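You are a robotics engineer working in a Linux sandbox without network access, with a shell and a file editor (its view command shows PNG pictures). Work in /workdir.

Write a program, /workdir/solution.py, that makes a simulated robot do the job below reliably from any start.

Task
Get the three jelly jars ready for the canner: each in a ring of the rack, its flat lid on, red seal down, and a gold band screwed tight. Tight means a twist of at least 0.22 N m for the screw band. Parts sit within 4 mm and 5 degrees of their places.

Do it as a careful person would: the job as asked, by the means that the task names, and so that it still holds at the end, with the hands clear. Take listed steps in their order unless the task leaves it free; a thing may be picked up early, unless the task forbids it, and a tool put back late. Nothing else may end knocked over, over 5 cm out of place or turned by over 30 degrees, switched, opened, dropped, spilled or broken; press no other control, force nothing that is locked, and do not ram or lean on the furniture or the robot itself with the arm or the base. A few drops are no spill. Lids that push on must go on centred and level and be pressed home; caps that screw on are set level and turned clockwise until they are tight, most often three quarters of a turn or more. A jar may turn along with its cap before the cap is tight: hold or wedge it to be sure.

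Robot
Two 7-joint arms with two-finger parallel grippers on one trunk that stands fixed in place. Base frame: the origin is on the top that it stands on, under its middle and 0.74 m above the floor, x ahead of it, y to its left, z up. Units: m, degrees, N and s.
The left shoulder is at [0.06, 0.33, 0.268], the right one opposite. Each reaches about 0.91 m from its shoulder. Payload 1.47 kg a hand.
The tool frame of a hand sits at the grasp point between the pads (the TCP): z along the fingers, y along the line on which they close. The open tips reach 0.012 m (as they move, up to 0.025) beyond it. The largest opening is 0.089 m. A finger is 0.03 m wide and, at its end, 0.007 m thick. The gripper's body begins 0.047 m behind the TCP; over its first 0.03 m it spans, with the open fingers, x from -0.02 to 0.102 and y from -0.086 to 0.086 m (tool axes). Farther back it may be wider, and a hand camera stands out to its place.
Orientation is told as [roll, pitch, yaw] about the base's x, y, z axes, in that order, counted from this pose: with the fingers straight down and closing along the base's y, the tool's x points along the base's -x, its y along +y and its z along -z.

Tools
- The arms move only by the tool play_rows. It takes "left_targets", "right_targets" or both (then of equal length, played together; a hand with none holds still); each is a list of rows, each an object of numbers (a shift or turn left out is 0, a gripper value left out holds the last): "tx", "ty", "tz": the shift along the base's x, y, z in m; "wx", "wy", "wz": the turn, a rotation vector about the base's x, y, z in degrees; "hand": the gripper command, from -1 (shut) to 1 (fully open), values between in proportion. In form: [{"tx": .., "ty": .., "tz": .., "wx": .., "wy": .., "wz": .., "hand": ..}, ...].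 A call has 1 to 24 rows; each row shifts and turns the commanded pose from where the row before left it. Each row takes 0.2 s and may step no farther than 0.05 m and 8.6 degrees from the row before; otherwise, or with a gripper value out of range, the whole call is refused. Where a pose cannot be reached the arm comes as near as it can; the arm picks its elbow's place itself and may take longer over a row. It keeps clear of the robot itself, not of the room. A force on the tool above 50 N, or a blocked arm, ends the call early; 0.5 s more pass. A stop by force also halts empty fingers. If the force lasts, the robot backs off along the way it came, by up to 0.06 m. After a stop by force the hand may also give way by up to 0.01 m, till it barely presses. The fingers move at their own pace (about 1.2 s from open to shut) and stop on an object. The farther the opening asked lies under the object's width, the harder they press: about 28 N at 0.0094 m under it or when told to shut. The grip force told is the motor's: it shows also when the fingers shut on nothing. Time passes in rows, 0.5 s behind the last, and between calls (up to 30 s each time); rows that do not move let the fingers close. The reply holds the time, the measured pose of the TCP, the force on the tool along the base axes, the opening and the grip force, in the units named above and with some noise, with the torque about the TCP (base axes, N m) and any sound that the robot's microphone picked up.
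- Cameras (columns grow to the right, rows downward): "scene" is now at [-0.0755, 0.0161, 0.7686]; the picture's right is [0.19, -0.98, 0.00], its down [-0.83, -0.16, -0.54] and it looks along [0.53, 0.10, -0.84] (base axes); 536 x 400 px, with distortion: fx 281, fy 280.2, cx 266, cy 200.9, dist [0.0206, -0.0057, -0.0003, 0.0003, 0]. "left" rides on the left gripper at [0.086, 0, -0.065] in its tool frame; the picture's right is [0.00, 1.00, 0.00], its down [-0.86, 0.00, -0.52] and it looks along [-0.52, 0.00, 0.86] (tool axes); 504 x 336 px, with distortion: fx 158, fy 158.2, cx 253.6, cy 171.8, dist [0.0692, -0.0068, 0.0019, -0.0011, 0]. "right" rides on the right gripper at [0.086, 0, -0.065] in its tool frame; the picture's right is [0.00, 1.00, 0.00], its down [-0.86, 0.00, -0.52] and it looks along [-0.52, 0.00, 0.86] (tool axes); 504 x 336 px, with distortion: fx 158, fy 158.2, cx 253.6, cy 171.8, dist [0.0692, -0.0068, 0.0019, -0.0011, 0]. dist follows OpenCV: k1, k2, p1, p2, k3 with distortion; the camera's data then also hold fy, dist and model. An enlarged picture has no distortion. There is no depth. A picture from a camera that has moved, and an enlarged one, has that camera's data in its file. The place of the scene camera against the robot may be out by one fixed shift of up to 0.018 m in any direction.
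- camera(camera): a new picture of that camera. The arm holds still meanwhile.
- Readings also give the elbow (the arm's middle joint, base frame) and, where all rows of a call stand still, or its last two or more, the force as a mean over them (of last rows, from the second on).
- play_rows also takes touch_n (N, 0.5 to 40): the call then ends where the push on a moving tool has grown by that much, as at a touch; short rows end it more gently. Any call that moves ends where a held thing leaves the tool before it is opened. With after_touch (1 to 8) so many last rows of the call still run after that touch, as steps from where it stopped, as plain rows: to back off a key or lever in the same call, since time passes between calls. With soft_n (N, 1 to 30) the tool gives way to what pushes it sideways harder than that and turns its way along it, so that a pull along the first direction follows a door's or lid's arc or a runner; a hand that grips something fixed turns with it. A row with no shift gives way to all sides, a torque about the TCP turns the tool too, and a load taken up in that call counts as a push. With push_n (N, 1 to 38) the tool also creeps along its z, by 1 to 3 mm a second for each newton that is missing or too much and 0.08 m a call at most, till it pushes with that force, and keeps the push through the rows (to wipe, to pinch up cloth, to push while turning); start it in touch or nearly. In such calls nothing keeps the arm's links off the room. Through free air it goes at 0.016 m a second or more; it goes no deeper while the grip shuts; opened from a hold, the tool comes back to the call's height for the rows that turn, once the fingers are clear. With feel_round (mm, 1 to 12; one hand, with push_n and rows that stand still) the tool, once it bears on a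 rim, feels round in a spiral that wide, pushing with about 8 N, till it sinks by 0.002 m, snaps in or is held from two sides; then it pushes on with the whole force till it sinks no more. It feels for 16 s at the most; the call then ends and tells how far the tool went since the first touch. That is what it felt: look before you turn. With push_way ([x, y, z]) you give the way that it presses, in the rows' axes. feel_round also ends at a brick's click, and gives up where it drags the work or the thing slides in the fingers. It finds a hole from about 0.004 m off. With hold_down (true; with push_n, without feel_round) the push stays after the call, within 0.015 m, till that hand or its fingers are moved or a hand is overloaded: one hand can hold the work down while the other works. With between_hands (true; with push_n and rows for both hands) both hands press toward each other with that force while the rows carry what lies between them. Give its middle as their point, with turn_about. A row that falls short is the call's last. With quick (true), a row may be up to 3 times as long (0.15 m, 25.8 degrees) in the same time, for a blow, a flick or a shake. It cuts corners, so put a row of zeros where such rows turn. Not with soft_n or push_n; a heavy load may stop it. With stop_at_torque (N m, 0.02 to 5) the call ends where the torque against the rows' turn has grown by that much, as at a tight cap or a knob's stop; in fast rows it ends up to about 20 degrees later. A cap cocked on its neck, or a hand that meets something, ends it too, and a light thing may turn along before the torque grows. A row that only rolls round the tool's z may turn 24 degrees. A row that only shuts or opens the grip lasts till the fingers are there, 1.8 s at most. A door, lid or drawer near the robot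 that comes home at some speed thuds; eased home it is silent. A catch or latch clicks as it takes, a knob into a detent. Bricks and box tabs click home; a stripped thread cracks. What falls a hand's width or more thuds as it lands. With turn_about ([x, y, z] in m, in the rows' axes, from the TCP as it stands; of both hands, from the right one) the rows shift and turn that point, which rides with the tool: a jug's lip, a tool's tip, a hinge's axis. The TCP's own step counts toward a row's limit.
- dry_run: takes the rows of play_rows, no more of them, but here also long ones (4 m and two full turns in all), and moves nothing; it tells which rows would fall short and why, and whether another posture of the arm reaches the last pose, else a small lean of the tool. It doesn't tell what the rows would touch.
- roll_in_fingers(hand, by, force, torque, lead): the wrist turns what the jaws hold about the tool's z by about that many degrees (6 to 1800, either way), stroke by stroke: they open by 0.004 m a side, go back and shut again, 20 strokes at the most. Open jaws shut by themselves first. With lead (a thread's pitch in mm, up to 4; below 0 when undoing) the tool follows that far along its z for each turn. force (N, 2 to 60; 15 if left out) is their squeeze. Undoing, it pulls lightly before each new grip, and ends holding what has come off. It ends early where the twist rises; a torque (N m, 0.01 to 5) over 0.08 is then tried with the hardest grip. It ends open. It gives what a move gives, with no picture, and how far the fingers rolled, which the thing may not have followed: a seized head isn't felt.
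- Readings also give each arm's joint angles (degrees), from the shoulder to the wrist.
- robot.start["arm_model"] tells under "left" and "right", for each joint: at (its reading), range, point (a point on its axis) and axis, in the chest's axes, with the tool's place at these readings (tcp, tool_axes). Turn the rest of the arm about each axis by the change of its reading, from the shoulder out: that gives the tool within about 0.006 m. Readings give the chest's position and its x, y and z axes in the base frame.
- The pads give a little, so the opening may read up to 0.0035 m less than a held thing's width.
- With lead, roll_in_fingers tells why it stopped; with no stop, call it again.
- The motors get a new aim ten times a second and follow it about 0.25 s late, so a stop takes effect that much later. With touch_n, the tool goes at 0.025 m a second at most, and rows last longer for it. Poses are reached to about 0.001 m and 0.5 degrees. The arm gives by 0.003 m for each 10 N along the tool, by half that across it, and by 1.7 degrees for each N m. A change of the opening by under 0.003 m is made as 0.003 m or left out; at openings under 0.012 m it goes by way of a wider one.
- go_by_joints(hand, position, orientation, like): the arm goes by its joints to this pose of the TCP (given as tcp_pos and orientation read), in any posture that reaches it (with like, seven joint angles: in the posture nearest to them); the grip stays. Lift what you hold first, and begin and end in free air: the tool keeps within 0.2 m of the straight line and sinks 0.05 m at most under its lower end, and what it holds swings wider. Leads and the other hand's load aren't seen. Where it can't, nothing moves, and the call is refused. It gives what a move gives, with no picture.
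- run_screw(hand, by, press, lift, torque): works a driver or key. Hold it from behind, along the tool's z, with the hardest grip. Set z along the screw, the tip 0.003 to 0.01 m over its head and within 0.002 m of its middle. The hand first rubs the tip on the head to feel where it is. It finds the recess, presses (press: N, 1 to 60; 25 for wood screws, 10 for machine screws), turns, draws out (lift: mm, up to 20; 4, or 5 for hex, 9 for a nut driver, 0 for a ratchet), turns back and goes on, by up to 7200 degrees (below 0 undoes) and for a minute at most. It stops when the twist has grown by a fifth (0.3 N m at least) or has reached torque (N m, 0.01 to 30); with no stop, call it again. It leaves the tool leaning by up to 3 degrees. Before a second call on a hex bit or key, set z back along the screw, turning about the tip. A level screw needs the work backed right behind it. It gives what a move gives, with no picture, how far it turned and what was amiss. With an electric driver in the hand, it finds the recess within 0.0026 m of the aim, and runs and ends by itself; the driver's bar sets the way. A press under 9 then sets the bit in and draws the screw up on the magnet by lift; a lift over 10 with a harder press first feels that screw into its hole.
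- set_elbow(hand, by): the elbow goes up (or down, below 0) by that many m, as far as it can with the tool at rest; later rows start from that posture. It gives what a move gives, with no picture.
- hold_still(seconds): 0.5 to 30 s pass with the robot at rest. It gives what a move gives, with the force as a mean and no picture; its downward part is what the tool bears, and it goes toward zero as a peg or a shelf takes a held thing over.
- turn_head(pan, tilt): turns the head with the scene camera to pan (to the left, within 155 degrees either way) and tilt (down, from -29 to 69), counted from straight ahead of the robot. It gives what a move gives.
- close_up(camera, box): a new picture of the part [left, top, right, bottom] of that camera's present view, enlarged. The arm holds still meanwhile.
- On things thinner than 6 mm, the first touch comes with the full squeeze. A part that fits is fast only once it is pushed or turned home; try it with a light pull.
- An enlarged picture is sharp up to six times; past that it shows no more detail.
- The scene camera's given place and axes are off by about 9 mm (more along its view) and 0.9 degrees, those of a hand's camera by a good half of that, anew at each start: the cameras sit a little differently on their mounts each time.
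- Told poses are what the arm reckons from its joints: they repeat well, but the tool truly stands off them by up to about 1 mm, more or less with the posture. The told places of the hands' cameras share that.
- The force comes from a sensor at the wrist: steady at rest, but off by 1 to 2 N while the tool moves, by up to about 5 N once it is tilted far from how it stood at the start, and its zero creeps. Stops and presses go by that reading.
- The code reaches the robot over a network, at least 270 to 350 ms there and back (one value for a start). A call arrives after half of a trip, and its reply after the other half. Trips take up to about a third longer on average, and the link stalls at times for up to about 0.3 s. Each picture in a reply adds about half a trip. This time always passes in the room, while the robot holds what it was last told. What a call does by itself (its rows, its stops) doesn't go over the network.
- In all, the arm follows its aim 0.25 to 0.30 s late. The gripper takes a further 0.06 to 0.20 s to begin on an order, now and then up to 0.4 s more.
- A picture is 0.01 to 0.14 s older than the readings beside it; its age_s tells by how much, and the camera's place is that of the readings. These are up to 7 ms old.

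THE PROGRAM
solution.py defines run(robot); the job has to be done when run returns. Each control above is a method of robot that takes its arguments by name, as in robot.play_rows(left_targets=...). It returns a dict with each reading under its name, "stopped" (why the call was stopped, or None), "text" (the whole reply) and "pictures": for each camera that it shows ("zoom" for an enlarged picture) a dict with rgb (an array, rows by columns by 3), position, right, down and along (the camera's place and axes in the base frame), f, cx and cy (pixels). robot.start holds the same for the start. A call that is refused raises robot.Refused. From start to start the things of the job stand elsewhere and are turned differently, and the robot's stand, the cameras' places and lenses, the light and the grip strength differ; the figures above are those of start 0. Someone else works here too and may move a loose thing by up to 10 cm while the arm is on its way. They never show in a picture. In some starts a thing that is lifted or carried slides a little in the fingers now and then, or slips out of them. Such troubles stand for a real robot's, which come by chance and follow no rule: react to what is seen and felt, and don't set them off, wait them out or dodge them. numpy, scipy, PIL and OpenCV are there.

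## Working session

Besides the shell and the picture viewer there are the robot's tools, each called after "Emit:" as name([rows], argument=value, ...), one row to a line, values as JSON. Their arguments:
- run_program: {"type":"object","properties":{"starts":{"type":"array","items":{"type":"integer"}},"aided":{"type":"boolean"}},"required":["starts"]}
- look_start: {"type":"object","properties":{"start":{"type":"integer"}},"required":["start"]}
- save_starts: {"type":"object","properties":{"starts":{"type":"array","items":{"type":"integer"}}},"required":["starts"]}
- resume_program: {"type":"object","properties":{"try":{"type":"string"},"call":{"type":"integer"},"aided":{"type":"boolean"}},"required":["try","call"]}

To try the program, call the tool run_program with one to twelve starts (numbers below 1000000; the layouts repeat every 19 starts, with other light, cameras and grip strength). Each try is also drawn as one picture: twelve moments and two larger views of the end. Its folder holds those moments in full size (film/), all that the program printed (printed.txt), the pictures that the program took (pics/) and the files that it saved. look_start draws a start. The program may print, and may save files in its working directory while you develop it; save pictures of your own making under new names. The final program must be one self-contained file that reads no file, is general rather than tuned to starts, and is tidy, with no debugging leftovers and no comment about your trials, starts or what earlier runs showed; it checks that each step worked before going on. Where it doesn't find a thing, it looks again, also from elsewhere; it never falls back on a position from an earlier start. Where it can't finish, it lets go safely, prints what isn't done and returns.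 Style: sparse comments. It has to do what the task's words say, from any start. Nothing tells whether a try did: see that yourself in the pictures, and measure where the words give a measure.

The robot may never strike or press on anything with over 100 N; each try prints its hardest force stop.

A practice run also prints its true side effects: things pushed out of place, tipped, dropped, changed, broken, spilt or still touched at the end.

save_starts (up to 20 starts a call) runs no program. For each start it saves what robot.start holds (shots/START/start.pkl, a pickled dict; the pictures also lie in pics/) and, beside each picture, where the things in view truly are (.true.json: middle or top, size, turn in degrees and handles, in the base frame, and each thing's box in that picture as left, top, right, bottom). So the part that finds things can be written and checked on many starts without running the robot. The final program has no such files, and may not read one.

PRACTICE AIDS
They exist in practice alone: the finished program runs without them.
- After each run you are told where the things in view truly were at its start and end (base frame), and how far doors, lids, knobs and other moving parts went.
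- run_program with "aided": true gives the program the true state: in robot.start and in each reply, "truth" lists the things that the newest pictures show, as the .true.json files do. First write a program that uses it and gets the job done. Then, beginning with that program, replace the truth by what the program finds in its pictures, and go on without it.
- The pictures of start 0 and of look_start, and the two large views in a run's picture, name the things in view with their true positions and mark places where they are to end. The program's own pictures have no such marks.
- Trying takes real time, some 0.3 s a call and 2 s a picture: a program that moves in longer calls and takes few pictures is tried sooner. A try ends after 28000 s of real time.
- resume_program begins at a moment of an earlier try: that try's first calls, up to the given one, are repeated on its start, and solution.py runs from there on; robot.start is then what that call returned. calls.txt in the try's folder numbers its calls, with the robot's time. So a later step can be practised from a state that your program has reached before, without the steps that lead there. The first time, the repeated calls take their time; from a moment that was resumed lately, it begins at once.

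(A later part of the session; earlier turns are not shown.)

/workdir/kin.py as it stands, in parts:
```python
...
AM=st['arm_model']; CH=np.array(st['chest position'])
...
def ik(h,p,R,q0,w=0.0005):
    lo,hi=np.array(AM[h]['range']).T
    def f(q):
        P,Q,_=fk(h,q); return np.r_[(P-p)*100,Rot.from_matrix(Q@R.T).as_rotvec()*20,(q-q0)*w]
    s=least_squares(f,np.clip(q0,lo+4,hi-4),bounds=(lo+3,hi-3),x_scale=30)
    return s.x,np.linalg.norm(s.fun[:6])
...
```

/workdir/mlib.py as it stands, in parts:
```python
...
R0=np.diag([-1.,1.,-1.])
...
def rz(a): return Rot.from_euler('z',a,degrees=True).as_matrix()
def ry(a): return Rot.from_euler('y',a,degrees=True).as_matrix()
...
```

View /workdir/start0/pics/000_scene.png

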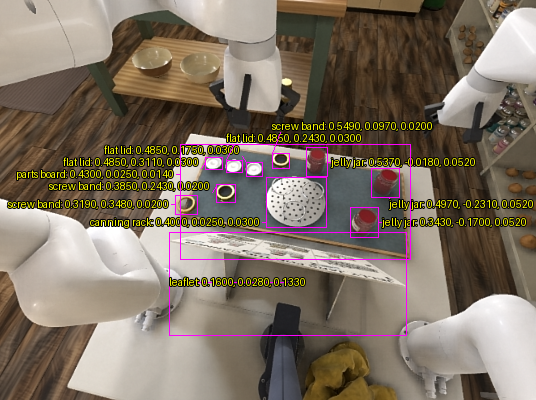

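```bash
cd /workdir && python3 - <<'E'
import pickle,json,numpy as np
for s in range(19):
    st=pickle.load(open(f'shots/{s}/start.pkl','rb'))
    T=json.load(open(f'shots/{s}/pics/000_scene.true.json'))['things']
    print(s,st['left_tcp_pos'],st['left_orientation'],st['right_tcp_pos'],st['right_orientation'],st['head pan, tilt'])
    for n in ('jelly jar','screw band','canning rack','parts board'):
        print('    ',n,[(t['centre'],t['tilt']) for t in T if t['name']==n])
print(st.keys()); print(st['pictures']['scene'].keys())
E
ls runs/004_start0 runs/004_start0/pics | head -60; cat mont.py
```

```text
0 [0.3687, 0.132, 0.3417] [0.0, 0.0, 0.0] [0.5496, -0.33, 0.2161] [0.0, -0.1, 0.0] [10.8, 57.5]
     jelly jar [([0.537, -0.018, 0.052], 0), ([0.343, -0.17, 0.052], 0), ([0.497, -0.231, 0.052], 0)]
     screw band [([0.549, 0.097, 0.02], 0), ([0.385, 0.243, 0.02], 0), ([0.319, 0.348, 0.02], 0)]
     canning rack [([0.4, 0.025, 0.03], 0)]
     parts board [([0.43, 0.025, 0.014], 0)]
1 [0.4219, 0.1906, 0.2615] [0.0, 0.0, 0.1] [0.4126, -0.2091, 0.3215] [0.0, 0.0, 0.0] [5.0, 56.7]
     jelly jar [([0.381, -0.118, 0.052], 0), ([0.318, -0.257, 0.052], 0), ([0.5, -0.2, 0.052], 0)]
     screw band [([0.57, 0.056, 0.02], 0), ([0.353, 0.233, 0.02], 0), ([0.475, 0.392, 0.008], 0)]
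     canning rack [([0.4, 0.025, 0.03], 0)]
     parts board [([0.43, 0.025, 0.014], 0)]
2 [0.4214, 0.1923, 0.2515] [0.0, -0.1, 0.0] [0.5497, -0.3302, 0.2516] [0.0, -0.1, 0.0] [0.2, 54.8]
     jelly jar [([0.398, -0.183, 0.052], 0), ([0.511, -0.129, 0.052], 0), ([0.453, -0.294, 0.052], 0)]
     screw band [([0.542, 0.025, 0.02], 0), ([0.405, 0.279, 0.02], 0), ([0.405, 0.377, 0.014], 14)]
     canning rack [([0.4, 0.025, 0.03], 0)]
     parts board [([0.43, 0.025, 0.014], 0)]
3 [0.3786, 0.1002, 0.32] [0.0, 0.0, 0.0] [0.6649, -0.3301, 0.2158] [-0.1, 0.0, 0.0] [10.2, 59.0]
     jelly jar [([0.36, -0.135, 0.052], 0), ([0.291, -0.252, 0.052], 0), ([0.455, -0.231, 0.052], 0)]
     screw band [([0.585, 0.038, 0.018], 23), ([0.385, 0.243, 0.02], 0), ([0.396, 0.373, 0.015], 15)]
     canning rack [([0.4, 0.025, 0.03], 0)]
     parts board [([0.43, 0.025, 0.014], 0)]
4 [0.3691, 0.1306, 0.3476] [0.0, 0.1, 0.0] [0.5497, -0.3304, 0.2161] [0.0, -0.1, 0.0] [6.0, 55.4]
     jelly jar [([0.47, -0.255, 0.052], 0), ([0.38, -0.111, 0.052], 0), ([0.532, -0.121, 0.052], 0)]
     screw band [([0.569, 0.039, 0.02], 0), ([0.341, 0.267, 0.02], 0), ([0.342, 0.383, 0.014], 12)]
     canning rack [([0.4, 0.025, 0.03], 0)]
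     parts board [([0.43, 0.025, 0.014], 0)]
5 [0.4392, 0.1471, 0.2872] [0.0, -0.1, 0.0] [0.5497, -0.3296, 0.2869] [0.0, 0.0, 0.0] [-4.3, 55.3]
     jelly jar [([0.353, -0.124, 0.052], 0), ([0.312, -0.262, 0.052], 0), ([0.45, -0.218, 0.052], 0)]
     screw band [([0.585, 0.115, 0.018], 22), ([0.296, 0.296, 0.02], 0), ([0.396, 0.349, 0.02], 0)]
     canning rack [([0.4, 0.025, 0.03], 0)]
     parts board [([0.43, 0.025, 0.014], 0)]
6 [0.3495, 0.1766, 0.3533] [0.0, 0.0, 0.0] [0.5495, -0.3298, 0.2162] [0.0, -0.1, 0.0] [0.2, 54.9]
     jelly jar [([0.36, -0.135, 0.052], 0), ([0.368, -0.259, 0.052], 0), ([0.485, -0.167, 0.052], 0)]
     screw band [([0.385, 0.175, 0.02], 0), ([0.385, 0.243, 0.02], 0), ([0.526, 0.4, 0.008], 0)]
     canning rack [([0.4, 0.025, 0.03], 0)]
     parts board [([0.43, 0.025, 0.014], 0)]
7 [0.4234, 0.1869, 0.31] [0.1, 0.1, 0.0] [0.4422, -0.1364, 0.2561] [0.1, 0.0, 0.0] [18.3, 49.0]
     jelly jar [([0.335, -0.133, 0.052], 0), ([0.393, -0.228, 0.052], 0), ([0.491, -0.155, 0.052], 0)]
     screw band [([0.577, 0.096, 0.02], 0), ([0.306, 0.302, 0.02], 0), ([0.486, 0.409, 0.008], 0)]
     canning rack [([0.4, 0.025, 0.03], 0)]
     parts board [([0.43, 0.025, 0.014], 0)]
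8 [0.4267, 0.1797, 0.3003] [0.0, 0.1, 0.0] [0.5495, -0.3303, 0.3004] [-0.1, -0.1, 0.0] [18.6, 52.3]
     jelly jar [([0.533, -0.08, 0.052], 0), ([0.392, -0.274, 0.052], 0), ([0.432, -0.118, 0.052], 0)]
     screw band [([0.385, 0.175, 0.02], 0), ([0.382, 0.406, 0.008], 0), ([0.303, 0.319, 0.02], 0)]
     canning rack [([0.4, 0.025, 0.03], 0)]
     parts board [([0.43, 0.025, 0.014], 0)]
9 [0.5114, 0.098, 0.271] [0.0, 0.1, 0.0] [0.5501, -0.33, 0.2717] [0.0, -0.1, -0.1] [5.0, 57.1]
     jelly jar [([0.301, -0.282, 0.052], 0), ([0.409, -0.284, 0.052], 0), ([0.514, -0.172, 0.052], 0)]
     screw band [([0.587, -0.073, 0.018], 21), ([0.363, 0.216, 0.02], 0), ([0.456, 0.397, 0.008], 0)]
     canning rack [([0.4, 0.025, 0.03], 0)]
     parts board [([0.43, 0.025, 0.014], 0)]
10 [0.3719, 0.1231, 0.2993] [0.0, 0.0, 0.1] [0.4111, -0.2128, 0.3216] [0.0, -0.1, 0.0] [-0.6, 56.3]
     jelly jar [([0.341, -0.125, 0.052], 0), ([0.366, -0.271, 0.052], 0), ([0.51, -0.137, 0.052], 0)]
     screw band [([0.347, 0.176, 0.02], 0), ([0.441, 0.386, 0.008], 0), ([0.35, 0.323, 0.02], 0)]
     canning rack [([0.4, 0.025, 0.03], 0)]
     parts board [([0.43, 0.025, 0.014], 0)]
11 [0.3767, 0.1084, 0.3556] [0.0, 0.0, 0.1] [0.551, -0.3138, 0.251] [-0.1, -0.1, 0.0] [-4.4, 58.7]
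     jelly jar [([0.293, -0.238, 0.052], 0), ([0.409, -0.27, 0.052], 0), ([0.342, -0.126, 0.052], 0)]
     screw band [([0.356, 0.16, 0.02], 0), ([0.293, 0.288, 0.02], 0), ([0.405, 0.323, 0.02], 0)]
     canning rack [([0.4, 0.025, 0.03], 0)]
     parts board [([0.43, 0.025, 0.014], 0)]
12 [0.4309, 0.1688, 0.2923] [-0.1, 0.0, 0.0] [0.5504, -0.3302, 0.2928] [0.0, -0.2, 0.0] [3.3, 57.3]
     jelly jar [([0.36, -0.135, 0.052], 0), ([0.294, -0.248, 0.052], 0), ([0.527, -0.248, 0.052], 0)]
     screw band [([0.574, 0.033, 0.02], 0), ([0.383, 0.389, 0.008], 0), ([0.385, 0.311, 0.02], 0)]
     canning rack [([0.4, 0.025, 0.03], 0)]
     parts board [([0.43, 0.025, 0.014], 0)]
13 [0.4295, 0.1719, 0.2879] [0.0, 0.0, 0.0] [0.3546, -0.1656, 0.3346] [0.0, 0.0, 0.0] [-6.0, 57.1]
     jelly jar [([0.348, -0.285, 0.052], 0), ([0.449, -0.12, 0.052], 0), ([0.498, -0.23, 0.052], 0)]
     screw band [([0.573, 0.32, 0.02], 0), ([0.4, 0.264, 0.02], 0), ([0.295, 0.286, 0.02], 0)]
     canning rack [([0.4, 0.025, 0.03], 0)]
     parts board [([0.43, 0.025, 0.014], 0)]
14 [0.3651, 0.1425, 0.3452] [0.0, 0.0, 0.0] [0.4146, -0.2067, 0.3117] [0.0, 0.0, 0.0] [1.8, 56.0]
     jelly jar [([0.319, -0.144, 0.052], 0), ([0.369, -0.283, 0.052], 0), ([0.533, -0.227, 0.052], 0)]
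     screw band [([0.55, 0.058, 0.02], 0), ([0.293, 0.304, 0.02], 0), ([0.364, 0.401, 0.008], 0)]
     canning rack [([0.4, 0.025, 0.03], 0)]
     parts board [([0.43, 0.025, 0.014], 0)]
15 [0.3764, 0.1094, 0.3361] [0.0, 0.0, 0.0] [0.3468, -0.1812, 0.3554] [0.0, 0.0, 0.1] [4.7, 57.2]
     jelly jar [([0.335, -0.265, 0.052], 0), ([0.494, -0.261, 0.052], 0), ([0.384, -0.158, 0.052], 0)]
     screw band [([0.411, 0.182, 0.02], 0), ([0.296, 0.29, 0.02], 0), ([0.378, 0.399, 0.008], 0)]
     canning rack [([0.4, 0.025, 0.03], 0)]
     parts board [([0.43, 0.025, 0.014], 0)]
16 [0.3654, 0.1411, 0.3161] [0.0, 0.0, 0.0] [0.5496, -0.3299, 0.2163] [0.0, -0.1, 0.0] [1.1, 58.1]
     jelly jar [([0.432, -0.249, 0.052], 0), ([0.284, -0.267, 0.052], 0), ([0.476, -0.137, 0.052], 0)]
     screw band [([0.579, 0.095, 0.02], 0), ([0.342, 0.301, 0.02], 0), ([0.451, 0.407, 0.008], 0)]
     canning rack [([0.4, 0.025, 0.03], 0)]
     parts board [([0.43, 0.025, 0.014], 0)]
17 [0.4345, 0.1596, 0.2809] [0.0, 0.0, 0.0] [0.5497, -0.3305, 0.2806] [0.0, 0.0, -0.1] [1.4, 54.9]
     jelly jar [([0.402, -0.165, 0.052], 0), ([0.355, -0.261, 0.052], 0), ([0.515, -0.191, 0.052], 0)]
     screw band [([0.549, 0.064, 0.02], 0), ([0.397, 0.271, 0.02], 0), ([0.386, 0.367, 0.016], 18)]
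     canning rack [([0.4, 0.025, 0.03], 0)]
     parts board [([0.43, 0.025, 0.014], 0)]
18 [0.418, 0.1981, 0.3094] [0.0, -0.1, 0.0] [0.3476, -0.1803, 0.3385] [0.0, 0.0, 0.0] [6.7, 57.0]
     jelly jar [([0.36, -0.135, 0.052], 0), ([0.337, -0.243, 0.052], 0), ([0.496, -0.232, 0.052], 0)]
     screw band [([0.556, 0.184, 0.02], 0), ([0.504, 0.393, 0.008], 0), ([0.286, 0.288, 0.02], 0)]
     canning rack [([0.4, 0.025, 0.03], 0)]
     parts board [([0.43, 0.025, 0.014], 0)]
dict_keys(['stopped', 'text', 'clock', 'left_tcp_pos', 'left_orientation', 'left_force', 'left_wrist_torque', 'left_grip_width', 'left_gripper_force', 'left_joint angles', 'left_elbow', 'right_tcp_pos', 'right_orientation', 'right_force', 'right_wrist_torque', 'right_grip_width', 'right_gripper_force', 'right_joint angles', 'right_elbow', 'chest position', 'chest axes', 'head pan, tilt', 'pictures', 'arm_model'])
dict_keys(['position', 'right', 'down', 'along', 'f', 'cx', 'cy', 'fy', 'dist', 'model', 'age_s', 'rgb'])
runs/004_start0:
calls.txt
film
film.png
log.pkl
pics
printed.txt
solution.py

runs/004_start0/pics:
000_left.json
000_left.png
000_right.json
000_right.png
000_scene.json
000_scene.png
002_zoom.json
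002_zoom.png
004_zoom.json
004_zoom.png
007_zoom.json
007_zoom.png
010_zoom.json
010_zoom.png
012_zoom.json
012_zoom.png
015_zoom.json
015_zoom.png
017_zoom.json
017_zoom.png
020_zoom.json
020_zoom.png
022_zoom.json
022_zoom.png
025_zoom.json
025_zoom.png
027_zoom.json
027_zoom.png
030_zoom.json
030_zoom.png
032_zoom.json
032_zoom.png
035_zoom.json
035_zoom.png
037_zoom.json
037_zoom.png
040_zoom.json
040_zoom.png
042_zoom.json
042_zoom.png
047_zoom.json
047_zoom.png
050_zoom.json
050_zoom.png
053_zoom.json
053_zoom.png
055_zoom.json
055_zoom.png
058_zoom.json
058_zoom.png
import sys
from PIL import Image, ImageDraw
def mont(files, out, cols=3, scale=1.0):
    ims=[Image.open(f).convert('RGB') for f in files]
    ims=[im.resize((int(im.width*scale),int(im.height*scale)),Image.LANCZOS) for im in ims]
    W=max(i.width for i in ims);H=max(i.height for i in ims)
    rows=(len(ims)+cols-1)//cols
    M=Image.new('RGB',(W*cols,H*rows))
    for i,im in enumerate(ims):
        M.paste(im,((i%cols)*W,(i//cols)*H))
        ImageDraw.Draw(M).text(((i%cols)*W+3,(i//cols)*H+3),files[i].split('/')[-1],fill=(255,255,0))
    M.save(out)
if __name__=='__main__':
    mont(sys.argv[4:],sys.argv[1],int(sys.argv[2]),float(sys.argv[3]))
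```

```bash
cd /workdir && df -h . | tail -1 && du -sh runs && cat runs/004_start0/calls.txt | head -12 && cat runs/004_start0/pics/002_zoom.json && python3 - <<'E'
import pickle,numpy as np
from kin import *
np.set_printoptions(precision=3,suppress=True,linewidth=200)
for s in range(19):
    st=pickle.load(open(f'shots/{s}/start.pkl','rb'))
    print(s,st['chest position'],st['left_joint angles'],st['right_joint angles'],st['pictures']['scene']['position'],round(st['pictures']['scene']['f']),round(st['pictures']['left']['f']))
print(AM['left']['range'],AM['right']['range'])
P=np.array(AM['left']['point']);print(P, np.linalg.norm(np.diff(P,axis=0),axis=1))
for h,sd in (('left',1),('right',-1)):
  for p in [(0.36,0.40*sd,0.28),(0.587,-0.073,0.035),(0.587,-0.073,0.16),(0.585,0.038,0.035),(0.585,0.038,0.16),(0.62,0.0,0.16),(0.66,0.0,0.16),(0.427,-0.021,0.12),(0.427,0.071,0.12),(0.35,0.025,0.12),(0.29,0.29*sd,0.035),(0.29,0.29*sd,0.16)]:
    q,e=ik(h,np.array(p),rz(sd*120)@R0,np.array([40,-20,-7,120,0,80,-30.]))
    W=np.array(p)+[0,0,0.247]
    print(h,p,q.round(0),round(e,3),'dist',np.linalg.norm(W-[0.06,0.33*sd,0.268]).round(3))
E
```

```text
/dev/vda        252G  1.5G   80G   2% /
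79M	runs
1 2.1 s play_rows
2 2.5 s close_up
3 4.8 s play_rows
4 5.1 s close_up
5 8.2 s play_rows
6 8.6 s close_up
7 11.6 s play_rows
8 12.1 s close_up
9 15.2 s play_rows
10 15.5 s close_up
11 17.6 s play_rows
12 17.9 s close_up
{"position": [0.2653, 0.0262, 0.2406], "right": [0.0002, 1.0, -0.001], "down": [0.8557, 0.0003, 0.5176], "along": [0.5177, -0.001, -0.8557], "f": 438.5, "cx": 254.5, "cy": 202.0, "age_s": 0.03}0 [-0.0001, -0.0001, 0.2679] [41.3, -21.9, -7.0, 119.7, -2.6, 82.0, -144.8] [104.7, -39.0, -88.5, 111.1, -40.7, 74.6, -150.4] [-0.075  0.016  0.769] 281 158
1 [0.0001, -0.0001, 0.2678] [38.2, -17.5, -15.3, 128.6, -4.9, 68.4, -154.5] [79.5, -33.3, -46.0, 121.0, -23.4, 84.1, -138.8] [-0.073  0.007  0.77 ] 263 158
2 [-0.0001, 0.0001, 0.2679] [90.6, -35.9, -57.4, 128.5, -30.8, 75.1, -132.4] [104.1, -38.4, -85.0, 107.1, -39.0, 79.6, -151.3] [-0.07   0.     0.773] 252 158
3 [-0.0001, 0.0, 0.2679] [101.8, -31.0, -51.4, 117.8, -23.9, 83.4, -122.3] [-42.6, 44.1, 64.7, 80.3, -39.7, 80.2, -157.9] [-0.078  0.015  0.766] 234 158
4 [-0.0001, 0.0, 0.2681] [41.2, -21.4, -6.8, 118.3, -2.5, 83.0, -144.8] [104.6, -35.8, -89.9, 111.4, -37.9, 72.8, -152.4] [-0.071  0.009  0.772] 261 158
5 [0.0001, 0.0, 0.2682] [35.5, -11.3, -8.9, 119.1, -1.8, 72.0, -152.7] [-74.4, 42.1, 99.5, 101.9, -41.5, 87.4, -149.5] [-0.071 -0.007  0.772] 260 158
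6 [0.0, -0.0002, 0.2679] [50.3, -30.5, -16.3, 123.3, -8.2, 86.3, -143.3] [105.7, -22.8, -97.2, 112.7, -24.8, 66.3, -161.6] [-0.07   0.     0.773] 270 158
7 [0.0001, -0.0, 0.268] [68.5, -23.1, -39.0, 120.5, -14.6, 78.3, -145.1] [52.8, -9.8, -24.4, 121.9, -4.3, 67.0, -149.6] [-0.067  0.031  0.782] 243 158
8 [-0.0001, -0.0001, 0.268] [93.6, -34.1, -55.8, 119.9, -27.8, 82.1, -132.8] [104.3, -35.9, -82.5, 100.5, -35.7, 85.8, -153.4] [-0.071  0.03   0.777] 216 158
9 [-0.0, 0.0001, 0.2681] [5.6, 6.5, 22.8, 102.7, -2.6, 71.5, -150.9] [104.7, -40.4, -82.5, 104.3, -40.3, 83.8, -150.4] [-0.074  0.008  0.769] 254 158
10 [-0.0001, 0.0001, 0.268] [61.0, -22.4, -23.1, 125.4, -8.8, 75.5, -138.2] [79.0, -34.0, -45.6, 121.4, -23.8, 84.3, -138.8] [-0.072 -0.001  0.77 ] 263 158
11 [-0.0001, 0.0001, 0.268] [60.3, -19.0, -20.7, 113.8, -6.7, 84.1, -138.6] [105.8, -34.7, -87.1, 107.3, -35.7, 77.4, -151.8] [-0.076 -0.006  0.767] 221 158
12 [-0.0001, 0.0001, 0.268] [76.8, -21.8, -45.6, 120.9, -15.9, 75.2, -142.6] [104.0, -36.0, -82.9, 101.7, -35.9, 84.4, -153.4] [-0.074  0.005  0.769] 264 158
13 [0.0001, 0.0, 0.2679] [39.3, -15.3, -14.4, 122.4, -3.9, 72.4, -153.4] [62.5, -31.1, -25.0, 125.0, -12.7, 83.8, -137.8] [-0.074 -0.009  0.769] 227 158
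14 [0.0002, -0.0001, 0.268] [44.4, -23.7, -10.1, 120.4, -4.1, 83.0, -144.3] [89.9, -39.7, -51.9, 121.5, -30.3, 86.2, -132.3] [-0.072  0.003  0.771] 206 158
15 [-0.0001, -0.0, 0.268] [60.5, -19.6, -21.2, 117.4, -7.1, 81.0, -138.4] [62.0, -33.7, -24.3, 123.3, -13.2, 88.1, -138.2] [-0.074  0.007  0.769] 259 158
16 [0.0, -0.0, 0.268] [57.0, -25.2, -20.3, 125.1, -8.7, 78.9, -139.8] [104.6, -35.9, -89.9, 111.4, -37.9, 72.8, -152.4] [-0.075  0.002  0.768] 213 158
17 [0.0001, -0.0001, 0.2681] [96.2, -29.6, -59.3, 120.4, -25.9, 77.1, -133.3] [103.8, -36.2, -83.7, 103.4, -36.3, 82.8, -153.0] [-0.07   0.002  0.773] 276 158
18 [-0.0001, -0.0, 0.268] [38.4, -19.8, -15.4, 122.7, -5.3, 76.5, -154.8] [61.2, -33.9, -24.4, 126.2, -13.3, 85.3, -138.3] [-0.074  0.01   0.769] 245 158
[[-175.0, 175.0], [-116.0, 118.0], [-175.0, 175.0], [-3.0, 181.0], [-175.0, 175.0], [-95.0, 178.0], [-175.0, 175.0]] [[-175.0, 175.0], [-116.0, 118.0], [-175.0, 175.0], [-3.0, 181.0], [-175.0, 175.0], [-95.0, 178.0], [-175.0, 175.0]]
[[ 0.06   0.33   0.   ]
 [ 0.06   0.33   0.   ]
 [-0.022  0.402  0.272]
 [ 0.019  0.375  0.291]
 [ 0.306  0.176  0.321]
 [ 0.306  0.176  0.321]
 [ 0.368  0.132  0.224]] [0.    0.293 0.053 0.351 0.    0.123]
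left (0.36, 0.4, 0.28) [ 24. -39. -28. 138. -18.  78. -55.] 0.0 dist 0.402
left (0.587, -0.073, 0.035) [ 40.  51.  -4.  73.   4.  56. -24.] 0.0 dist 0.664
left (0.587, -0.073, 0.16) [ 40.  43.  -4.  66.   3.  71. -24.] 0.0 dist 0.678
left (0.585, 0.038, 0.035) [ 33.  39.  -5.  95.   4.  46. -34.] 0.0 dist 0.601
left (0.585, 0.038, 0.16) [ 34.  29.  -7.  90.   4.  62. -33.] 0.0 dist 0.617
left (0.62, 0.0, 0.16) [ 34.  40.  -5.  72.   4.  69. -31.] 0.0 dist 0.665
left (0.66, 0.0, 0.16) [ 31.  50.  -5.  54.   4.  76. -33.] 0.0 dist 0.699
left (0.427, -0.021, 0.12) [ 47.  15.  -3. 117.   1.  48. -17.] 0.0 dist 0.517
left (0.427, 0.071, 0.12) [ 41.   5.  -6. 130.   1.  45. -25.] 0.0 dist 0.46
left (0.35, 0.025, 0.12) [ 47.  -0.  -0. 136.   0.  44. -14.] 0.0 dist 0.432
left (0.29, 0.29, 0.035) [ 23. -22. -18. 176. -16.  26. -40.] 0.0 dist 0.234
left (0.29, 0.29, 0.16) [ 26. -49. -16. 166. -13.  62. -39.] 0.0 dist 0.272
right (0.36, -0.4, 0.28) [ 24. -39. -28. 138. -18.  78. -55.] 0.0 dist 0.402
right (0.587, -0.073, 0.035) [ 31.  36.  -5.  99.   5.  44. -37.] 0.0 dist 0.586
right (0.587, -0.073, 0.16) [ 32.  26.  -8.  94.   4.  60. -36.] 0.0 dist 0.603
right (0.585, 0.038, 0.035) [ 38.  46.  -4.  82.   4.  52. -27.] 0.0 dist 0.641
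right (0.585, 0.038, 0.16) [ 38.  37.  -5.  76.   3.  67. -27.] 0.0 dist 0.656
right (0.62, 0.0, 0.16) [ 34.  40.  -5.  72.   4.  69. -31.] 0.0 dist 0.665
right (0.66, 0.0, 0.16) [ 31.  50.  -5.  55.   4.  76. -33.] 0.0 dist 0.699
right (0.427, -0.021, 0.12) [ 44.  10.  -4. 124.   1.  46. -21.] 0.0 dist 0.49
right (0.427, 0.071, 0.12) [ 50.  21.  -2. 108.   1.  51. -13.] 0.0 dist 0.553
right (0.35, 0.025, 0.12) [ 50.   6.   1. 128.  -0.  45.  -9.] 0.0 dist 0.469
right (0.29, -0.29, 0.035) [ 23. -22. -18. 176. -16.  26. -40.] 0.0 dist 0.234
right (0.29, -0.29, 0.16) [ 26. -49. -16. 166. -13.  62. -39.] 0.0 dist 0.272
```

```bash
mkdir -p /workdir/src && cd /workdir/src && cat > a_core.py <<'E'
"""Get three jelly jars ready for the canner: into the rack, flat lids on, bands screwed tight."""
from dataclasses import dataclass, field

import cv2
import numpy as np
from numpy.linalg import norm
from scipy.optimize import least_squares
from scipy.spatial import cKDTree
from scipy.spatial.transform import Rotation

# Dimensions in m. Heights count from the top that the robot stands on.
BOARD_TOP, PLATE_TOP, PEG_TOP, WIRE_TOP = 0.012, 0.020, 0.028, 0.048
PLATE_RADIUS, SEAT_OFFSET, WIRE_RADIUS = 0.091, 0.053, 0.0321
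JAR_TOP = PLATE_TOP + 0.080
OPEN = 0.0888

UP = np.array([0.0, 0.0, 1.0])
FINGERS_DOWN = np.diag([-1.0, 1.0, -1.0])


class Trouble(Exception):
    """A step did not work out."""


def turn(vector):
    return Rotation.from_rotvec(vector, degrees=True).as_matrix()


def heading(degrees):
    return np.array([np.cos(np.radians(degrees)), np.sin(np.radians(degrees)), 0.0])


def bearing(vector):
    return np.degrees(np.arctan2(vector[1], vector[0]))


def wrap(angle, period=360):
    return (angle + period / 2) % period - period / 2


def at_height(point, z):
    return np.array([point[0], point[1], z])


def apart(a, b):
    return norm(np.subtract(a[:2], b[:2]))


def lean_to(axis):
    """The rotation vector that tips the vertical onto an axis."""
    normal = np.cross(UP, axis)
    return normal * np.degrees(np.arctan2(norm(normal), axis[2])) / max(norm(normal), 1e-12)


def tip_reach(opening):
    return np.interp(opening, [0.045, 0.058, 0.070, OPEN], [0.0233, 0.0212, 0.0184, 0.012])


@dataclass
class Pose:
    """A pose of the tool. The yaw is not wrapped, so it also tells how far the wrist is wound."""
    p: np.ndarray
    yaw: float
    lean: np.ndarray = field(default_factory=lambda: np.zeros(3))

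    @property
    def axes(self):
        return turn(self.lean) @ turn(self.yaw * UP) @ FINGERS_DOWN

    def shifted(self, shift):
        return Pose(self.p + shift, self.yaw, self.lean)

    def raised_to(self, z):
        return Pose(at_height(self.p, max(z, self.p[2])), self.yaw, self.lean)

    def turned(self, angle, about):
        spin = turn(angle * UP)
        return Pose(about + spin @ (self.p - about), self.yaw + angle, spin @ self.lean)

    def towards(self, other, share):
        return Pose(*(a + (b - a) * share for a, b in
                      ((self.p, other.p), (self.yaw, other.yaw), (self.lean, other.lean))))


class View:
    """A picture with its camera model."""

    def __init__(self, picture, error=np.zeros(6)):
        self.picture = picture
        self.rgb = picture['rgb']
        axes = np.array([picture['right'], picture['down'], picture['along']])
        self.position = picture['position'] + axes.T @ error[:3]
        self.axes = Rotation.from_rotvec(error[3:]).as_matrix() @ axes
        self.focal = np.array([picture['f'], picture.get('fy', picture['f'])])
        self.middle = np.array([picture['cx'], picture['cy']])

    def project(self, points):
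        local = (points - self.position) @ self.axes.T
        flat = local[..., :2] / np.maximum(local[..., 2:], 1e-3)
        if 'dist' in self.picture:
            k1, k2 = self.picture['dist'][:2]
            square = np.minimum((flat ** 2).sum(-1, keepdims=True), 4)
            flat = flat * (1 + k1 * square + k2 * square ** 2)
        return flat * self.focal + self.middle

    def on_plane(self, pixels, z):
        rays = np.c_[(pixels - self.middle) / self.focal, np.ones(len(pixels))] @ self.axes
        return self.position + rays * (z - self.position[2]) / rays[:, 2:]

    def sample(self, points, image=None):
        """Colours at a two-dimensional array of points."""
        pixels = self.project(points).astype(np.float32)
        image = self.rgb if image is None else image
        return cv2.remap(image, pixels[..., 0], pixels[..., 1], cv2.INTER_LINEAR,
                         borderMode=cv2.BORDER_REPLICATE).astype(np.float32)

    def shows(self, points):
        pixels = self.project(points)
        return np.all((pixels > 1) & (pixels < np.array(self.rgb.shape[1::-1]) - 2), axis=-1)

    def box_round(self, centre, radius):
        cone = np.array([np.cos(t) * self.axes[0] + np.sin(t) * self.axes[1] for t in np.arange(0, 6.3, 0.4)])
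        sight = (centre - self.position) / norm(centre - self.position)
        cone -= np.outer(cone @ sight, sight)
        pixels = self.project(centre + radius * cone / norm(cone, axis=1, keepdims=True))
        size = np.array(self.rgb.shape[1::-1])
        low = np.clip(pixels.min(0), 0, size - 20)
        return [int(v) for v in (*low, *np.clip(pixels.max(0), low + 20, size))]


class Arm:
    """One arm with its gripper and its camera."""

    def __init__(self, robot, name):
        self.robot, self.name = robot, name
        self.side = 1 if name == 'left' else -1
        self.yaw_range = (20, 300) if name == 'left' else (-295, -10)
        self.shoulder = np.array([0.06, 0.33 * self.side, 0.268])
        self.read(robot.start)
        self.wide = robot.start['pictures'][name]
        view, axes = View(self.wide), self.pose.axes
        self.camera_place = axes.T @ (view.position - self.pose.p)
        self.camera_axes = view.axes @ axes
        self.camera_error = np.zeros(6)

    def read(self, reply):
        def get(key):
            return np.array(reply[f'{self.name}_{key}'])
        axes = Rotation.from_euler('xyz', get('orientation'), degrees=True).as_matrix()
        lean = lean_to(axes[:, 2])
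        yaw = bearing((turn(-lean) @ axes)[:, 0])
        wound = self.side * (get('joint angles')[[4, 6]].sum() + 155)
        self.pose = Pose(get('tcp_pos'), wound + wrap(yaw - wound), lean)
        self.force, self.torque = get('force'), get('wrist_torque')
        self.width = float(get('grip_width'))
        self.stopped = reply['stopped']

    def rows(self, path, step, twist):
        rows, last = [], self.pose
        for goal in path:
            first = last
            angle = abs(goal.yaw - first.yaw) + norm(goal.lean - first.lean)
            count = max(1, int(np.ceil(max(norm(goal.p - first.p) / step, angle / twist))))
            for k in range(1, count + 1):
                pose = first.towards(goal, k / count)
                spin = Rotation.from_matrix(pose.axes @ last.axes.T).as_rotvec(degrees=True)
                rows.append(dict(zip(('tx', 'ty', 'tz', 'wx', 'wy', 'wz'), map(float, np.r_[pose.p - last.p, spin]))))
                last = pose
            rows.append({'tx': 0.0})
        return rows + [{'tx': 0.0}]

    def move(self, *path, step=0.04, twist=8.0, opening=None, **guards):
        """Goes through the poses; tells whether it got to the end without a stop."""
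        rows = self.rows(path, step, twist)
        if opening is not None:
            rows[0]['hand'] = 2 * opening / OPEN - 1
        for k in range(0, len(rows), 24):
            self.read(self.robot.play_rows(**{f'{self.name}_targets': rows[k:k + 24]}, **guards))
            if self.stopped:
                return False
        return True

    def reach(self, *path, within=0.0006, **options):
        """Goes through free air and settles at the last pose."""
        goal = path[-1]
        for _ in range(3):
            if not self.move(*path, **options):
                raise Trouble(f'the {self.name} arm was stopped: {self.stopped}')
            miss = norm(goal.p - self.pose.p)
            skew = abs(goal.yaw - self.pose.yaw) / 3 + norm(goal.lean - self.pose.lean)
            if miss < within and skew < 600 * within:
                return
            path = [goal]
        if miss > max(within, 0.003) or skew > 3:
            raise Trouble(f'the {self.name} arm cannot reach {goal.p.round(3)}')

    def travel(self, goal, over, **options):
        """Goes up to a height, across and down."""
        path = [self.pose.raised_to(over), goal.raised_to(over), goal]
        self.reach(*path[int(self.pose.p[2] >= over):2 + int(goal.p[2] < over)], **options)

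    def swing(self, goal, posture):
        """Goes by the joints, which also sets the arm's posture anew."""
        angles = Rotation.from_matrix(goal.axes @ FINGERS_DOWN).as_euler('xyz', degrees=True)
        self.read(self.robot.go_by_joints(hand=self.name, position=goal.p.tolist(),
                                          orientation=angles.tolist(), like=list(posture)))
        if self.stopped:
            raise Trouble(f'the {self.name} arm was stopped: {self.stopped}')

    def grip(self, opening):
        self.read(self.robot.play_rows(**{f'{self.name}_targets': [{'hand': 2 * opening / OPEN - 1}]}))

    def look(self, centre, radius):
        """An enlarged picture of what lies round a point."""
        axes = self.pose.axes
        right, down, along = self.camera_axes @ axes.T
        now = dict(self.wide, position=self.pose.p + axes @ self.camera_place, right=right, down=down, along=along)
        box = View(now, self.camera_error).box_round(centre, radius)
        return View(self.robot.close_up(camera=self.name, box=box)['pictures']['zoom'], self.camera_error)

    def camera_over(self, point, z, yaw):
        """The upright pose at a height that puts the camera over a point."""
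        offset = Pose(np.zeros(3), yaw).axes @ self.camera_place
        return Pose(at_height(point - offset, z), yaw)
E
cat > ../build.sh <<'E'
#!/bin/bash
cd /workdir/src; out=/workdir/solution.py; : > $out
for f in "$@"; do cat $f >> $out; printf '\n\n' >> $out; done
python3 - <<'P'
s=open('/workdir/solution.py').read().rstrip()+'\n'; open('/workdir/solution.py','w').write(s); compile(s,'s','exec')
P
E
chmod +x ../build.sh
cat > z_dbg.py <<'E'
import pickle as _pickle, sys as _sys
class _Spy:
    def __init__(s, robot):
        s._r = robot; s.start = robot.start; s.Refused = robot.Refused; s.n = 0; s.log = []; s.truth = robot.start.get('truth', []); s.state = {}
        s.trace = open('trace.txt', 'w')
    def note(s, *a):
        print('   #', *a, file=s.trace, flush=True)
    def __getattr__(s, name):
        f = getattr(s._r, name)
        def call(**kw):
            who = [fr.f_code.co_name for fr in (_sys._getframe(k) for k in range(1, 5))]
            r = f(**kw); s.n += 1
            s.truth = r.get('truth', s.truth)
            if 'left_tcp_pos' in r: s.state = {k: v for k, v in r.items() if k not in ('pictures', 'text', 'truth')}
            e = dict(n=s.n, name=name, who=who, kw={k: v for k, v in kw.items() if 'targets' not in k}, state=s.state, truth=s.truth)
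            for k, p in r.get('pictures', {}).items():
                e.setdefault('pics', {})[k] = {a: b for a, b in p.items() if a != 'rgb'}
            s.log.append(e)
            h = kw.get('hand') or ('left' if 'left_targets' in kw else 'right' if 'right_targets' in kw else None)
            line = f"{s.n} {name} {'<'.join(who[1:])} {e['kw'] if name != 'go_by_joints' else ''}"
            if h:
                extra = [l for l in r['text'].split('\n') if not l.startswith(('left_', 'right_', 'chest', 'head', 'clock', 'stopped')) and 'allow a turn' not in l]
                line += f" t{r['clock']} {h[0]} {r[h+'_tcp_pos']} {r[h+'_orientation']} F{r[h+'_force']} T{r[h+'_wrist_torque']} w{r[h+'_grip_width']} g{r[h+'_gripper_force']} q{[round(v) for v in r[h+'_joint angles']]} {(r['stopped'] or '')[:90]} {extra or ''}"
                near = [t for t in s.truth if t['name'] in ('jelly jar', 'flat lid', 'screw band') and apart(t['centre'], r[h+'_tcp_pos']) < 0.03]
                if near: line += '\n        ' + ' | '.join(f"{t['name'].split()[1]} {t['centre']} y{t['yaw']} t{t['tilt']}" for t in near)
            print(line, file=s.trace, flush=True)
            return r
        return call
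_run = run
def run(robot):
    global SPY
    SPY = _Spy(robot)
    try:
        _run(SPY)
    finally:
        _pickle.dump(SPY.log, open('log.pkl', 'wb'))
E
```

```text
(no output)
```

```bash
cd /workdir/src && cat > x_aid.py <<'E'
@dataclass(frozen=True)
class Kind:
    name: str
    radius: float
    height: float
    hold: float
    approach: float
    squeeze: float
    release: float

JAR = Kind('jar', 0.029, 0.080, 0.056, 0.080, 0.0, 0.075)
LID = Kind('lid', 0.0264, 0.004, 0.0196, 0.070, 0.050, 0.068)
BAND = Kind('band', 0.0292, 0.015, 0.0235, 0.076, 0.0, 0.072)
NAMES = {'jelly jar': JAR, 'flat lid': LID, 'screw band': BAND}
CRUISE = 0.16

@dataclass
class Part:
    kind: Kind
    foot: np.ndarray
    tilt: float = 0

def hand_outline(opening):
    tip, half = tip_reach(opening), opening / 2
    finger = [(x, y, z) for x in (-0.015, 0, 0.015)
              for y, z in ((half, tip), (half + 0.007, tip), (half + 0.014, tip - 0.012), (half + 0.016, -0.02))]
    side = finger + [(0, 0.08, -0.04), (-0.03, 0.052, -0.045), (0.03, 0.052, -0.045),
                     (0.075, 0.015, -0.06), (0.11, 0.015, -0.06), (-0.058, 0.018, -0.075)]
    return np.vstack([side, np.multiply(side, (1, -1, 1))])

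class Job:
    def __init__(s, robot):
        s.robot = robot
        s.left, s.right = Arm(robot, 'left'), Arm(robot, 'right')
        s.wide = robot.start['pictures']['scene']
    def parts(s, kind=None):
        return [Part(NAMES[t['name']], at_height(t['centre'], t['centre'][2] - NAMES[t['name']].height / 2 if t['tilt'] > 3 else t['foot_top_z'][0]), t['tilt']) for t in s.robot.truth if t['name'] in NAMES and kind in (None, NAMES[t['name']])]
    def near(s, kind, p):
        return min(s.parts(kind), key=lambda t: norm(t.foot - p))
    def seats(s):
        t = [t for t in s.robot.truth if t['name'] == 'canning rack']
        if t: s.rack = t[0]
        return [at_height(s.rack['centre'], PLATE_TOP) + SEAT_OFFSET * heading(s.rack['yaw'] - 30 + 120 * k) for k in range(3)]
    def park(s, arm):
        goal = Pose(np.array([0.38, 0.40 * arm.side, 0.26]), 90 * arm.side)
        arm.travel(goal, 0.2, within=0.01)
    def survey(s):
        v = View(s.wide)
        for y in (0.27, -0.2):
            s.robot.close_up(camera='scene', box=v.box_round(np.array([0.43, y, 0.02]), 0.24))
        s.all = s.parts()
    def calibrate(s, arm):
        c = np.mean(s.seats(), 0)
        for yaw in (50, 120, 190, 260):
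            pose = Pose(c + 0.17 * UP + 0.02 * heading(yaw * arm.side), yaw * arm.side)
            arm.travel(pose, 0.19, within=0.003)
            arm.look(c, 0.115)
    def yaw_for(s, arm, part, tcp, opening, like):
        best = []
        for yaw in range(arm.yaw_range[0], arm.yaw_range[1] + 1, 5):
            pts = tcp + hand_outline(opening) @ Pose(tcp, yaw).axes.T
            gap = 0.025
            for o in s.all:
                if apart(o.foot, tcp) > 0.02:
                    gap = min(gap, np.maximum(norm(pts[:, :2] - o.foot[:2], axis=1) - o.kind.radius, 2 * (pts[:, 2] - o.foot[2] - o.kind.height)).min())
            gap = min(gap, np.maximum(norm(pts[:, :2] - s.rack['centre'][:2], axis=1) - PLATE_RADIUS, 2 * (pts[:, 2] - WIRE_TOP)).min()) if apart(tcp, s.rack['centre']) > 0.08 else gap
            gap = min(gap, (pts[:, 0] - 0.266 + 0.73 * pts[:, 2]).min())
            edge = np.maximum(abs(pts[:, 0] - 0.43) - 0.15, abs(pts[:, 1] - 0.025) - 0.33)
            if part.kind is BAND and part.foot[2] < 0.0115:
                gap = min(gap, np.sort(edge[pts[:, 2] < 0.02]).min() + 0.02) if part.foot[2] < 0.003 else min(gap, 0.025 - 0.02 * abs(heading(yaw)[int(abs(part.foot[0] - 0.43) - 0.15 > abs(part.foot[1] - 0.025) - 0.33)]))
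            best.append((gap - 1e-5 * abs(yaw - like), yaw))
        s.robot.note('yaw', max(best))
        return max(best)[1]
    def fetch(s, arm, part):
        kind = part.kind
        for attempt in range(4):
            tcp = part.foot + kind.hold * UP
            if part.tilt > 3: tcp[2] = BOARD_TOP + kind.hold
            grasp = Pose(tcp, s.yaw_for(arm, part, tcp, kind.approach, 150 * arm.side))
            arm.travel(grasp.raised_to(CRUISE), CRUISE, opening=kind.approach, within=0.002)
            arm.look(part.foot + kind.height / 2 * UP, 0.075)
            seen = s.near(kind, part.foot)
            if apart(seen.foot, part.foot) > 0.004:
                s.robot.note('MOVED', part.foot, seen.foot); part = seen; s.all = s.parts(); continue
            arm.reach(grasp.raised_to(part.foot[2] + kind.height + 0.04))
            arm.look(part.foot + kind.height / 2 * UP, 0.05 if kind is not JAR else 0.065)
            seen = s.near(kind, part.foot)
            if apart(seen.foot, part.foot) > 0.004:
                s.robot.note('MOVED low', part.foot, seen.foot); part = seen; s.all = s.parts(); continue
            if not arm.move(grasp, step=0.01, touch_n=4):
                s.robot.note('TOUCHED'); arm.reach(arm.pose.shifted(0.002 * UP))
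            arm.grip(kind.squeeze)
            if abs(arm.width - 2 * kind.radius) < 0.002:
                s.in_hand(arm, kind)
                return
            s.robot.note('MISSED')
            arm.grip(kind.approach); part = s.near(kind, part.foot)
        raise Trouble('no grasp')
    def in_hand(s, arm, kind):
        arm.look(arm.pose.p + (kind.height / 2 - kind.hold) * UP, 0.045 if kind is not JAR else 0.06)
        t = s.near(kind, arm.pose.p - kind.hold * UP)
        s.robot.note('in hand', kind.name, (t.foot - arm.pose.p + kind.hold * UP).round(4), t.tilt)
        return t
    def inspect(s, arm, seat):
        c = np.mean(s.seats(), 0)
        yaw = min((bearing(seat - c) + 180 * k for k in range(-3, 4)), key=lambda y: abs(y - 150 * arm.side))
        arm.travel(arm.camera_over(seat, CRUISE + 0.01, yaw), CRUISE, within=0.003)
        arm.look(at_height(seat, JAR_TOP), 0.045)
        return yaw
    def deliver(s, arm, kind, target, over):
        yaw = s.yaw_for(arm, Part(kind, target), target + kind.hold * UP, kind.release, arm.pose.yaw)
        hover = Pose(at_height(target, over + kind.hold), yaw)
        arm.travel(hover, hover.p[2], step=0.02)
        t = s.in_hand(arm, kind)
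        off = at_height(target - t.foot, 0)
        if norm(off) > 0.001: arm.reach(arm.pose.shifted(off))
        goal = Pose(at_height(arm.pose.p, target[2] + arm.pose.p[2] - t.foot[2] - 0.008), yaw)
        arm.move(goal, step=0.003, touch_n=4 if kind is JAR else 2)
        s.in_hand(arm, kind)
        arm.grip(kind.release)
        arm.reach(arm.pose.shifted(0.035 * UP + (kind is JAR) * 0.04 * UP), within=0.003)
        arm.look(target + kind.height * UP, 0.05)
    def screw(s, arm, seat):
        low, high = arm.yaw_range
        for stroke in range(2):
            t = s.near(BAND, at_height(seat, 0.09))
            grasp = Pose(t.foot + BAND.hold * UP, high)
            arm.travel(grasp.raised_to(0.15), 0.15, opening=BAND.release)
            arm.look(t.foot + BAND.height * UP, 0.05)
            arm.move(grasp, step=0.01, touch_n=4)
            arm.grip(0)
            for k in range(3):
                arm.move(Pose(arm.pose.p, arm.pose.yaw - 90), twist=15, push_n=7)
            arm.grip(BAND.release)
            arm.move(arm.pose.raised_to(0.155))
        s.inspect(arm, seat)
    def tighten(s, seat):
        out = bearing(seat - np.mean(s.seats(), 0))
        holder, turner = (s.left, s.right) if 0 < out < 150 else (s.right, s.left)
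        way = 90 * holder.side
        way += np.clip(wrap(out - way) , -25, 25) * (abs(wrap(out - way)) > 60)
        u = heading(way); across = np.cross(UP, u)
        jar = s.near(JAR, seat).foot
        yaw = way - 180 * holder.side * -1 if False else (way + 180 if holder.side > 0 else way - 180)
        hold = Pose(at_height(jar, 0.063) - 0.003 * u, yaw, 55 * across)
        hold.p = hold.p - 0.0212 * hold.axes[:, 2]
        s.robot.note('hold', hold, hold.axes[:, 2], hold.axes[:, 0])
        far = hold.shifted(-0.13 * hold.axes[:, 2] + 0.06 * UP)
        holder.travel(Pose(far.p + 0.05 * u + 0.05 * UP, holder.pose.yaw), 0.2, within=0.01, opening=0.074)
        holder.swing(far, (28, 9, 6, 145, 120, 41, 24))
        holder.reach(hold.shifted(-0.06 * hold.axes[:, 2]), step=0.02)
        holder.look(at_height(jar, 0.08), 0.06)
        holder.move(hold, step=0.01, touch_n=4)
        holder.grip(0)
        tyaw = min((way + 180 + 360 * k for k in (-2, -1, 0, 1)), key=lambda y: abs(y - 150 * turner.side))
        c = at_height(s.near(JAR, seat).foot, 0.093)
        mid = Pose(c, tyaw, -30 * across); mid.p = c - 0.0212 * mid.axes[:, 2]
        s.robot.note('turn', mid, mid.axes[:, 2], mid.axes[:, 0])
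        first = mid.turned(10, c)
        turner.travel(first.shifted(-0.06 * first.axes[:, 2]), 0.18, opening=0.070)
        turner.look(at_height(jar, 0.104), 0.045)
        turner.move(first, step=0.01, touch_n=4)
        for stroke in range(6):
            zero = turner.torque[2] + np.cross(turner.pose.p - c, turner.force)[2]
            turner.grip(0)
            tq = 0
            for k in range(10):
                turner.move(turner.pose.turned(-2, c))
                tq = turner.torque[2] + np.cross(turner.pose.p - c, turner.force)[2] - zero
                s.robot.note('torque', round(tq, 3))
                if tq > 0.32: break
            if tq > 0.32: break
            turner.grip(0.070)
            turner.move(first)
        turner.look(at_height(jar, 0.104), 0.045)
        turner.grip(0.070)
        turner.move(turner.pose.shifted(-0.07 * turner.pose.axes[:, 2]))
        holder.grip(0.074)
        holder.reach(hold.shifted(-0.06 * hold.axes[:, 2]), far, within=0.005)
        for arm in (turner, holder): s.park(arm)
    def work(s):
        for arm in (s.left, s.right): s.park(arm)
        s.survey(); s.seats()
        for arm in (s.left, s.right):
            s.calibrate(arm); s.park(arm)
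        s.survey()
        c = np.mean(s.seats(), 0)
        arm = s.right
        for k in (0, 1, 2):
            s.all = s.parts() if k == 0 else s.all
            arm.travel(Pose(c + 0.17 * UP, -150), CRUISE, within=0.003); arm.look(c, 0.115)
            seat = s.seats()[k]
            s.park(arm); s.survey()
            jar = min((p for p in s.all if p.kind is JAR and apart(p.foot, c) > 0.08), key=lambda p: apart(p.foot, seat))
            s.fetch(arm, jar)
            s.deliver(arm, JAR, seat, 0.056 if k != 1 else 0.056) if k < 3 else 0
            s.inspect(arm, seat)
        s.park(arm)
        arm = s.left
        for kind in (LID, BAND):
            for k in (2, 1, 0):
                s.park(arm); s.survey()
                seat = s.seats()[k]
                part = min((p for p in s.all if p.kind is kind and apart(p.foot, c) > 0.08), key=lambda p: apart(p.foot, seat))
                arm = s.left if part.foot[1] > 0 else s.right
                s.inspect(arm, seat)
                jar = s.near(JAR, seat).foot
                s.fetch(arm, part)
                s.deliver(arm, kind, at_height(jar, 0.098 if kind is LID else 0.094), 0.114)
                s.inspect(arm, seat)
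                if kind is BAND: s.screw(arm, seat)
        s.park(arm)
        for k in (0, 1, 2): s.tighten(s.seats()[k])
        for k in (0, 1, 2): s.inspect(s.left, s.seats()[k])
        s.park(s.left); s.survey()

def run(robot):
    try:
        Job(robot).work()
    except Trouble as e:
        print('TROUBLE', e)
E
cd .. && ./build.sh a_core.py x_aid.py z_dbg.py && python3 - <<'E'
import sys; sys.path.insert(0,'/workdir')
from solution import *
import mlib
for way,side in ((-90,-1),(90,1),(-115,-1)):
    u=heading(way); across=np.cross(UP,u)
    yaw=way+180*side
    print(yaw,np.abs(Pose(np.zeros(3),yaw,55*across).axes-mlib.rz(way+180)@mlib.ry(-55)@mlib.R0).max(), np.abs(Pose(np.zeros(3),way+180,-30*across).axes-mlib.rz(way+180)@mlib.ry(30)@mlib.R0).max())
E
```

```text
-270 3.7551507074409165e-16 1.4163847244119947e-16
270 1.317296955950047e-16 8.040613248383182e-17
-295 1.5942100409893026e-16 1.6653345369377348e-16
```

Emit:
run_program(starts=[0], aided=true)

```text
start 0: the program ran to its end; ended at 723 s after 369 calls; force stops 0; side effects: none; picture: runs/011_start0/film.png
truly, at the start (base frame, m): jelly jar middle [0.537, -0.018, 0.052], turned -171.0 degrees; flat lid middle [0.485, 0.175, 0.03], turned 90.0 degrees; jelly jar middle [0.343, -0.17, 0.052], turned -164.0 degrees; flat lid middle [0.485, 0.243, 0.03], turned 90.0 degrees; jelly jar middle [0.497, -0.231, 0.052], turned 101.0 degrees; flat lid middle [0.485, 0.311, 0.03], turned 90.0 degrees; screw band middle [0.549, 0.097, 0.02], turned -7.0 degrees; screw band middle [0.385, 0.243, 0.02], turned 90.0 degrees; screw band middle [0.319, 0.348, 0.02], turned -133.0 degrees; canning rack middle [0.4, 0.025, 0.03], turned 90.0 degrees; leaflet middle [0.16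, 0.028, 0.133], turned 90.0 degrees; parts board middle [0.43, 0.025, 0.014], turned 90.0 degrees
truly, at the end (base frame, m): jelly jar middle [0.429, 0.07, 0.06], turned 101.0 degrees; flat lid middle [0.428, -0.023, 0.1], turned 12.0 degrees; jelly jar middle [0.349, 0.025, 0.06], turned 106.0 degrees; flat lid middle [0.35, 0.025, 0.1], turned 67.0 degrees; jelly jar middle [0.428, -0.023, 0.06], turned -64.0 degrees; flat lid middle [0.43, 0.07, 0.1], turned 82.0 degrees; screw band middle [0.428, -0.023, 0.096], turned 151.0 degrees; screw band middle [0.349, 0.025, 0.096], turned -72.0 degrees; screw band middle [0.429, 0.07, 0.096], turned -34.0 degrees; leaflet middle [0.174, -0.003, 0.133], turned 91.0 degrees; canning rack middle [0.401, 0.025, 0.03], turned 90.0 degrees
TROUBLE the right arm cannot reach [ 0.38 -0.4   0.26]
```

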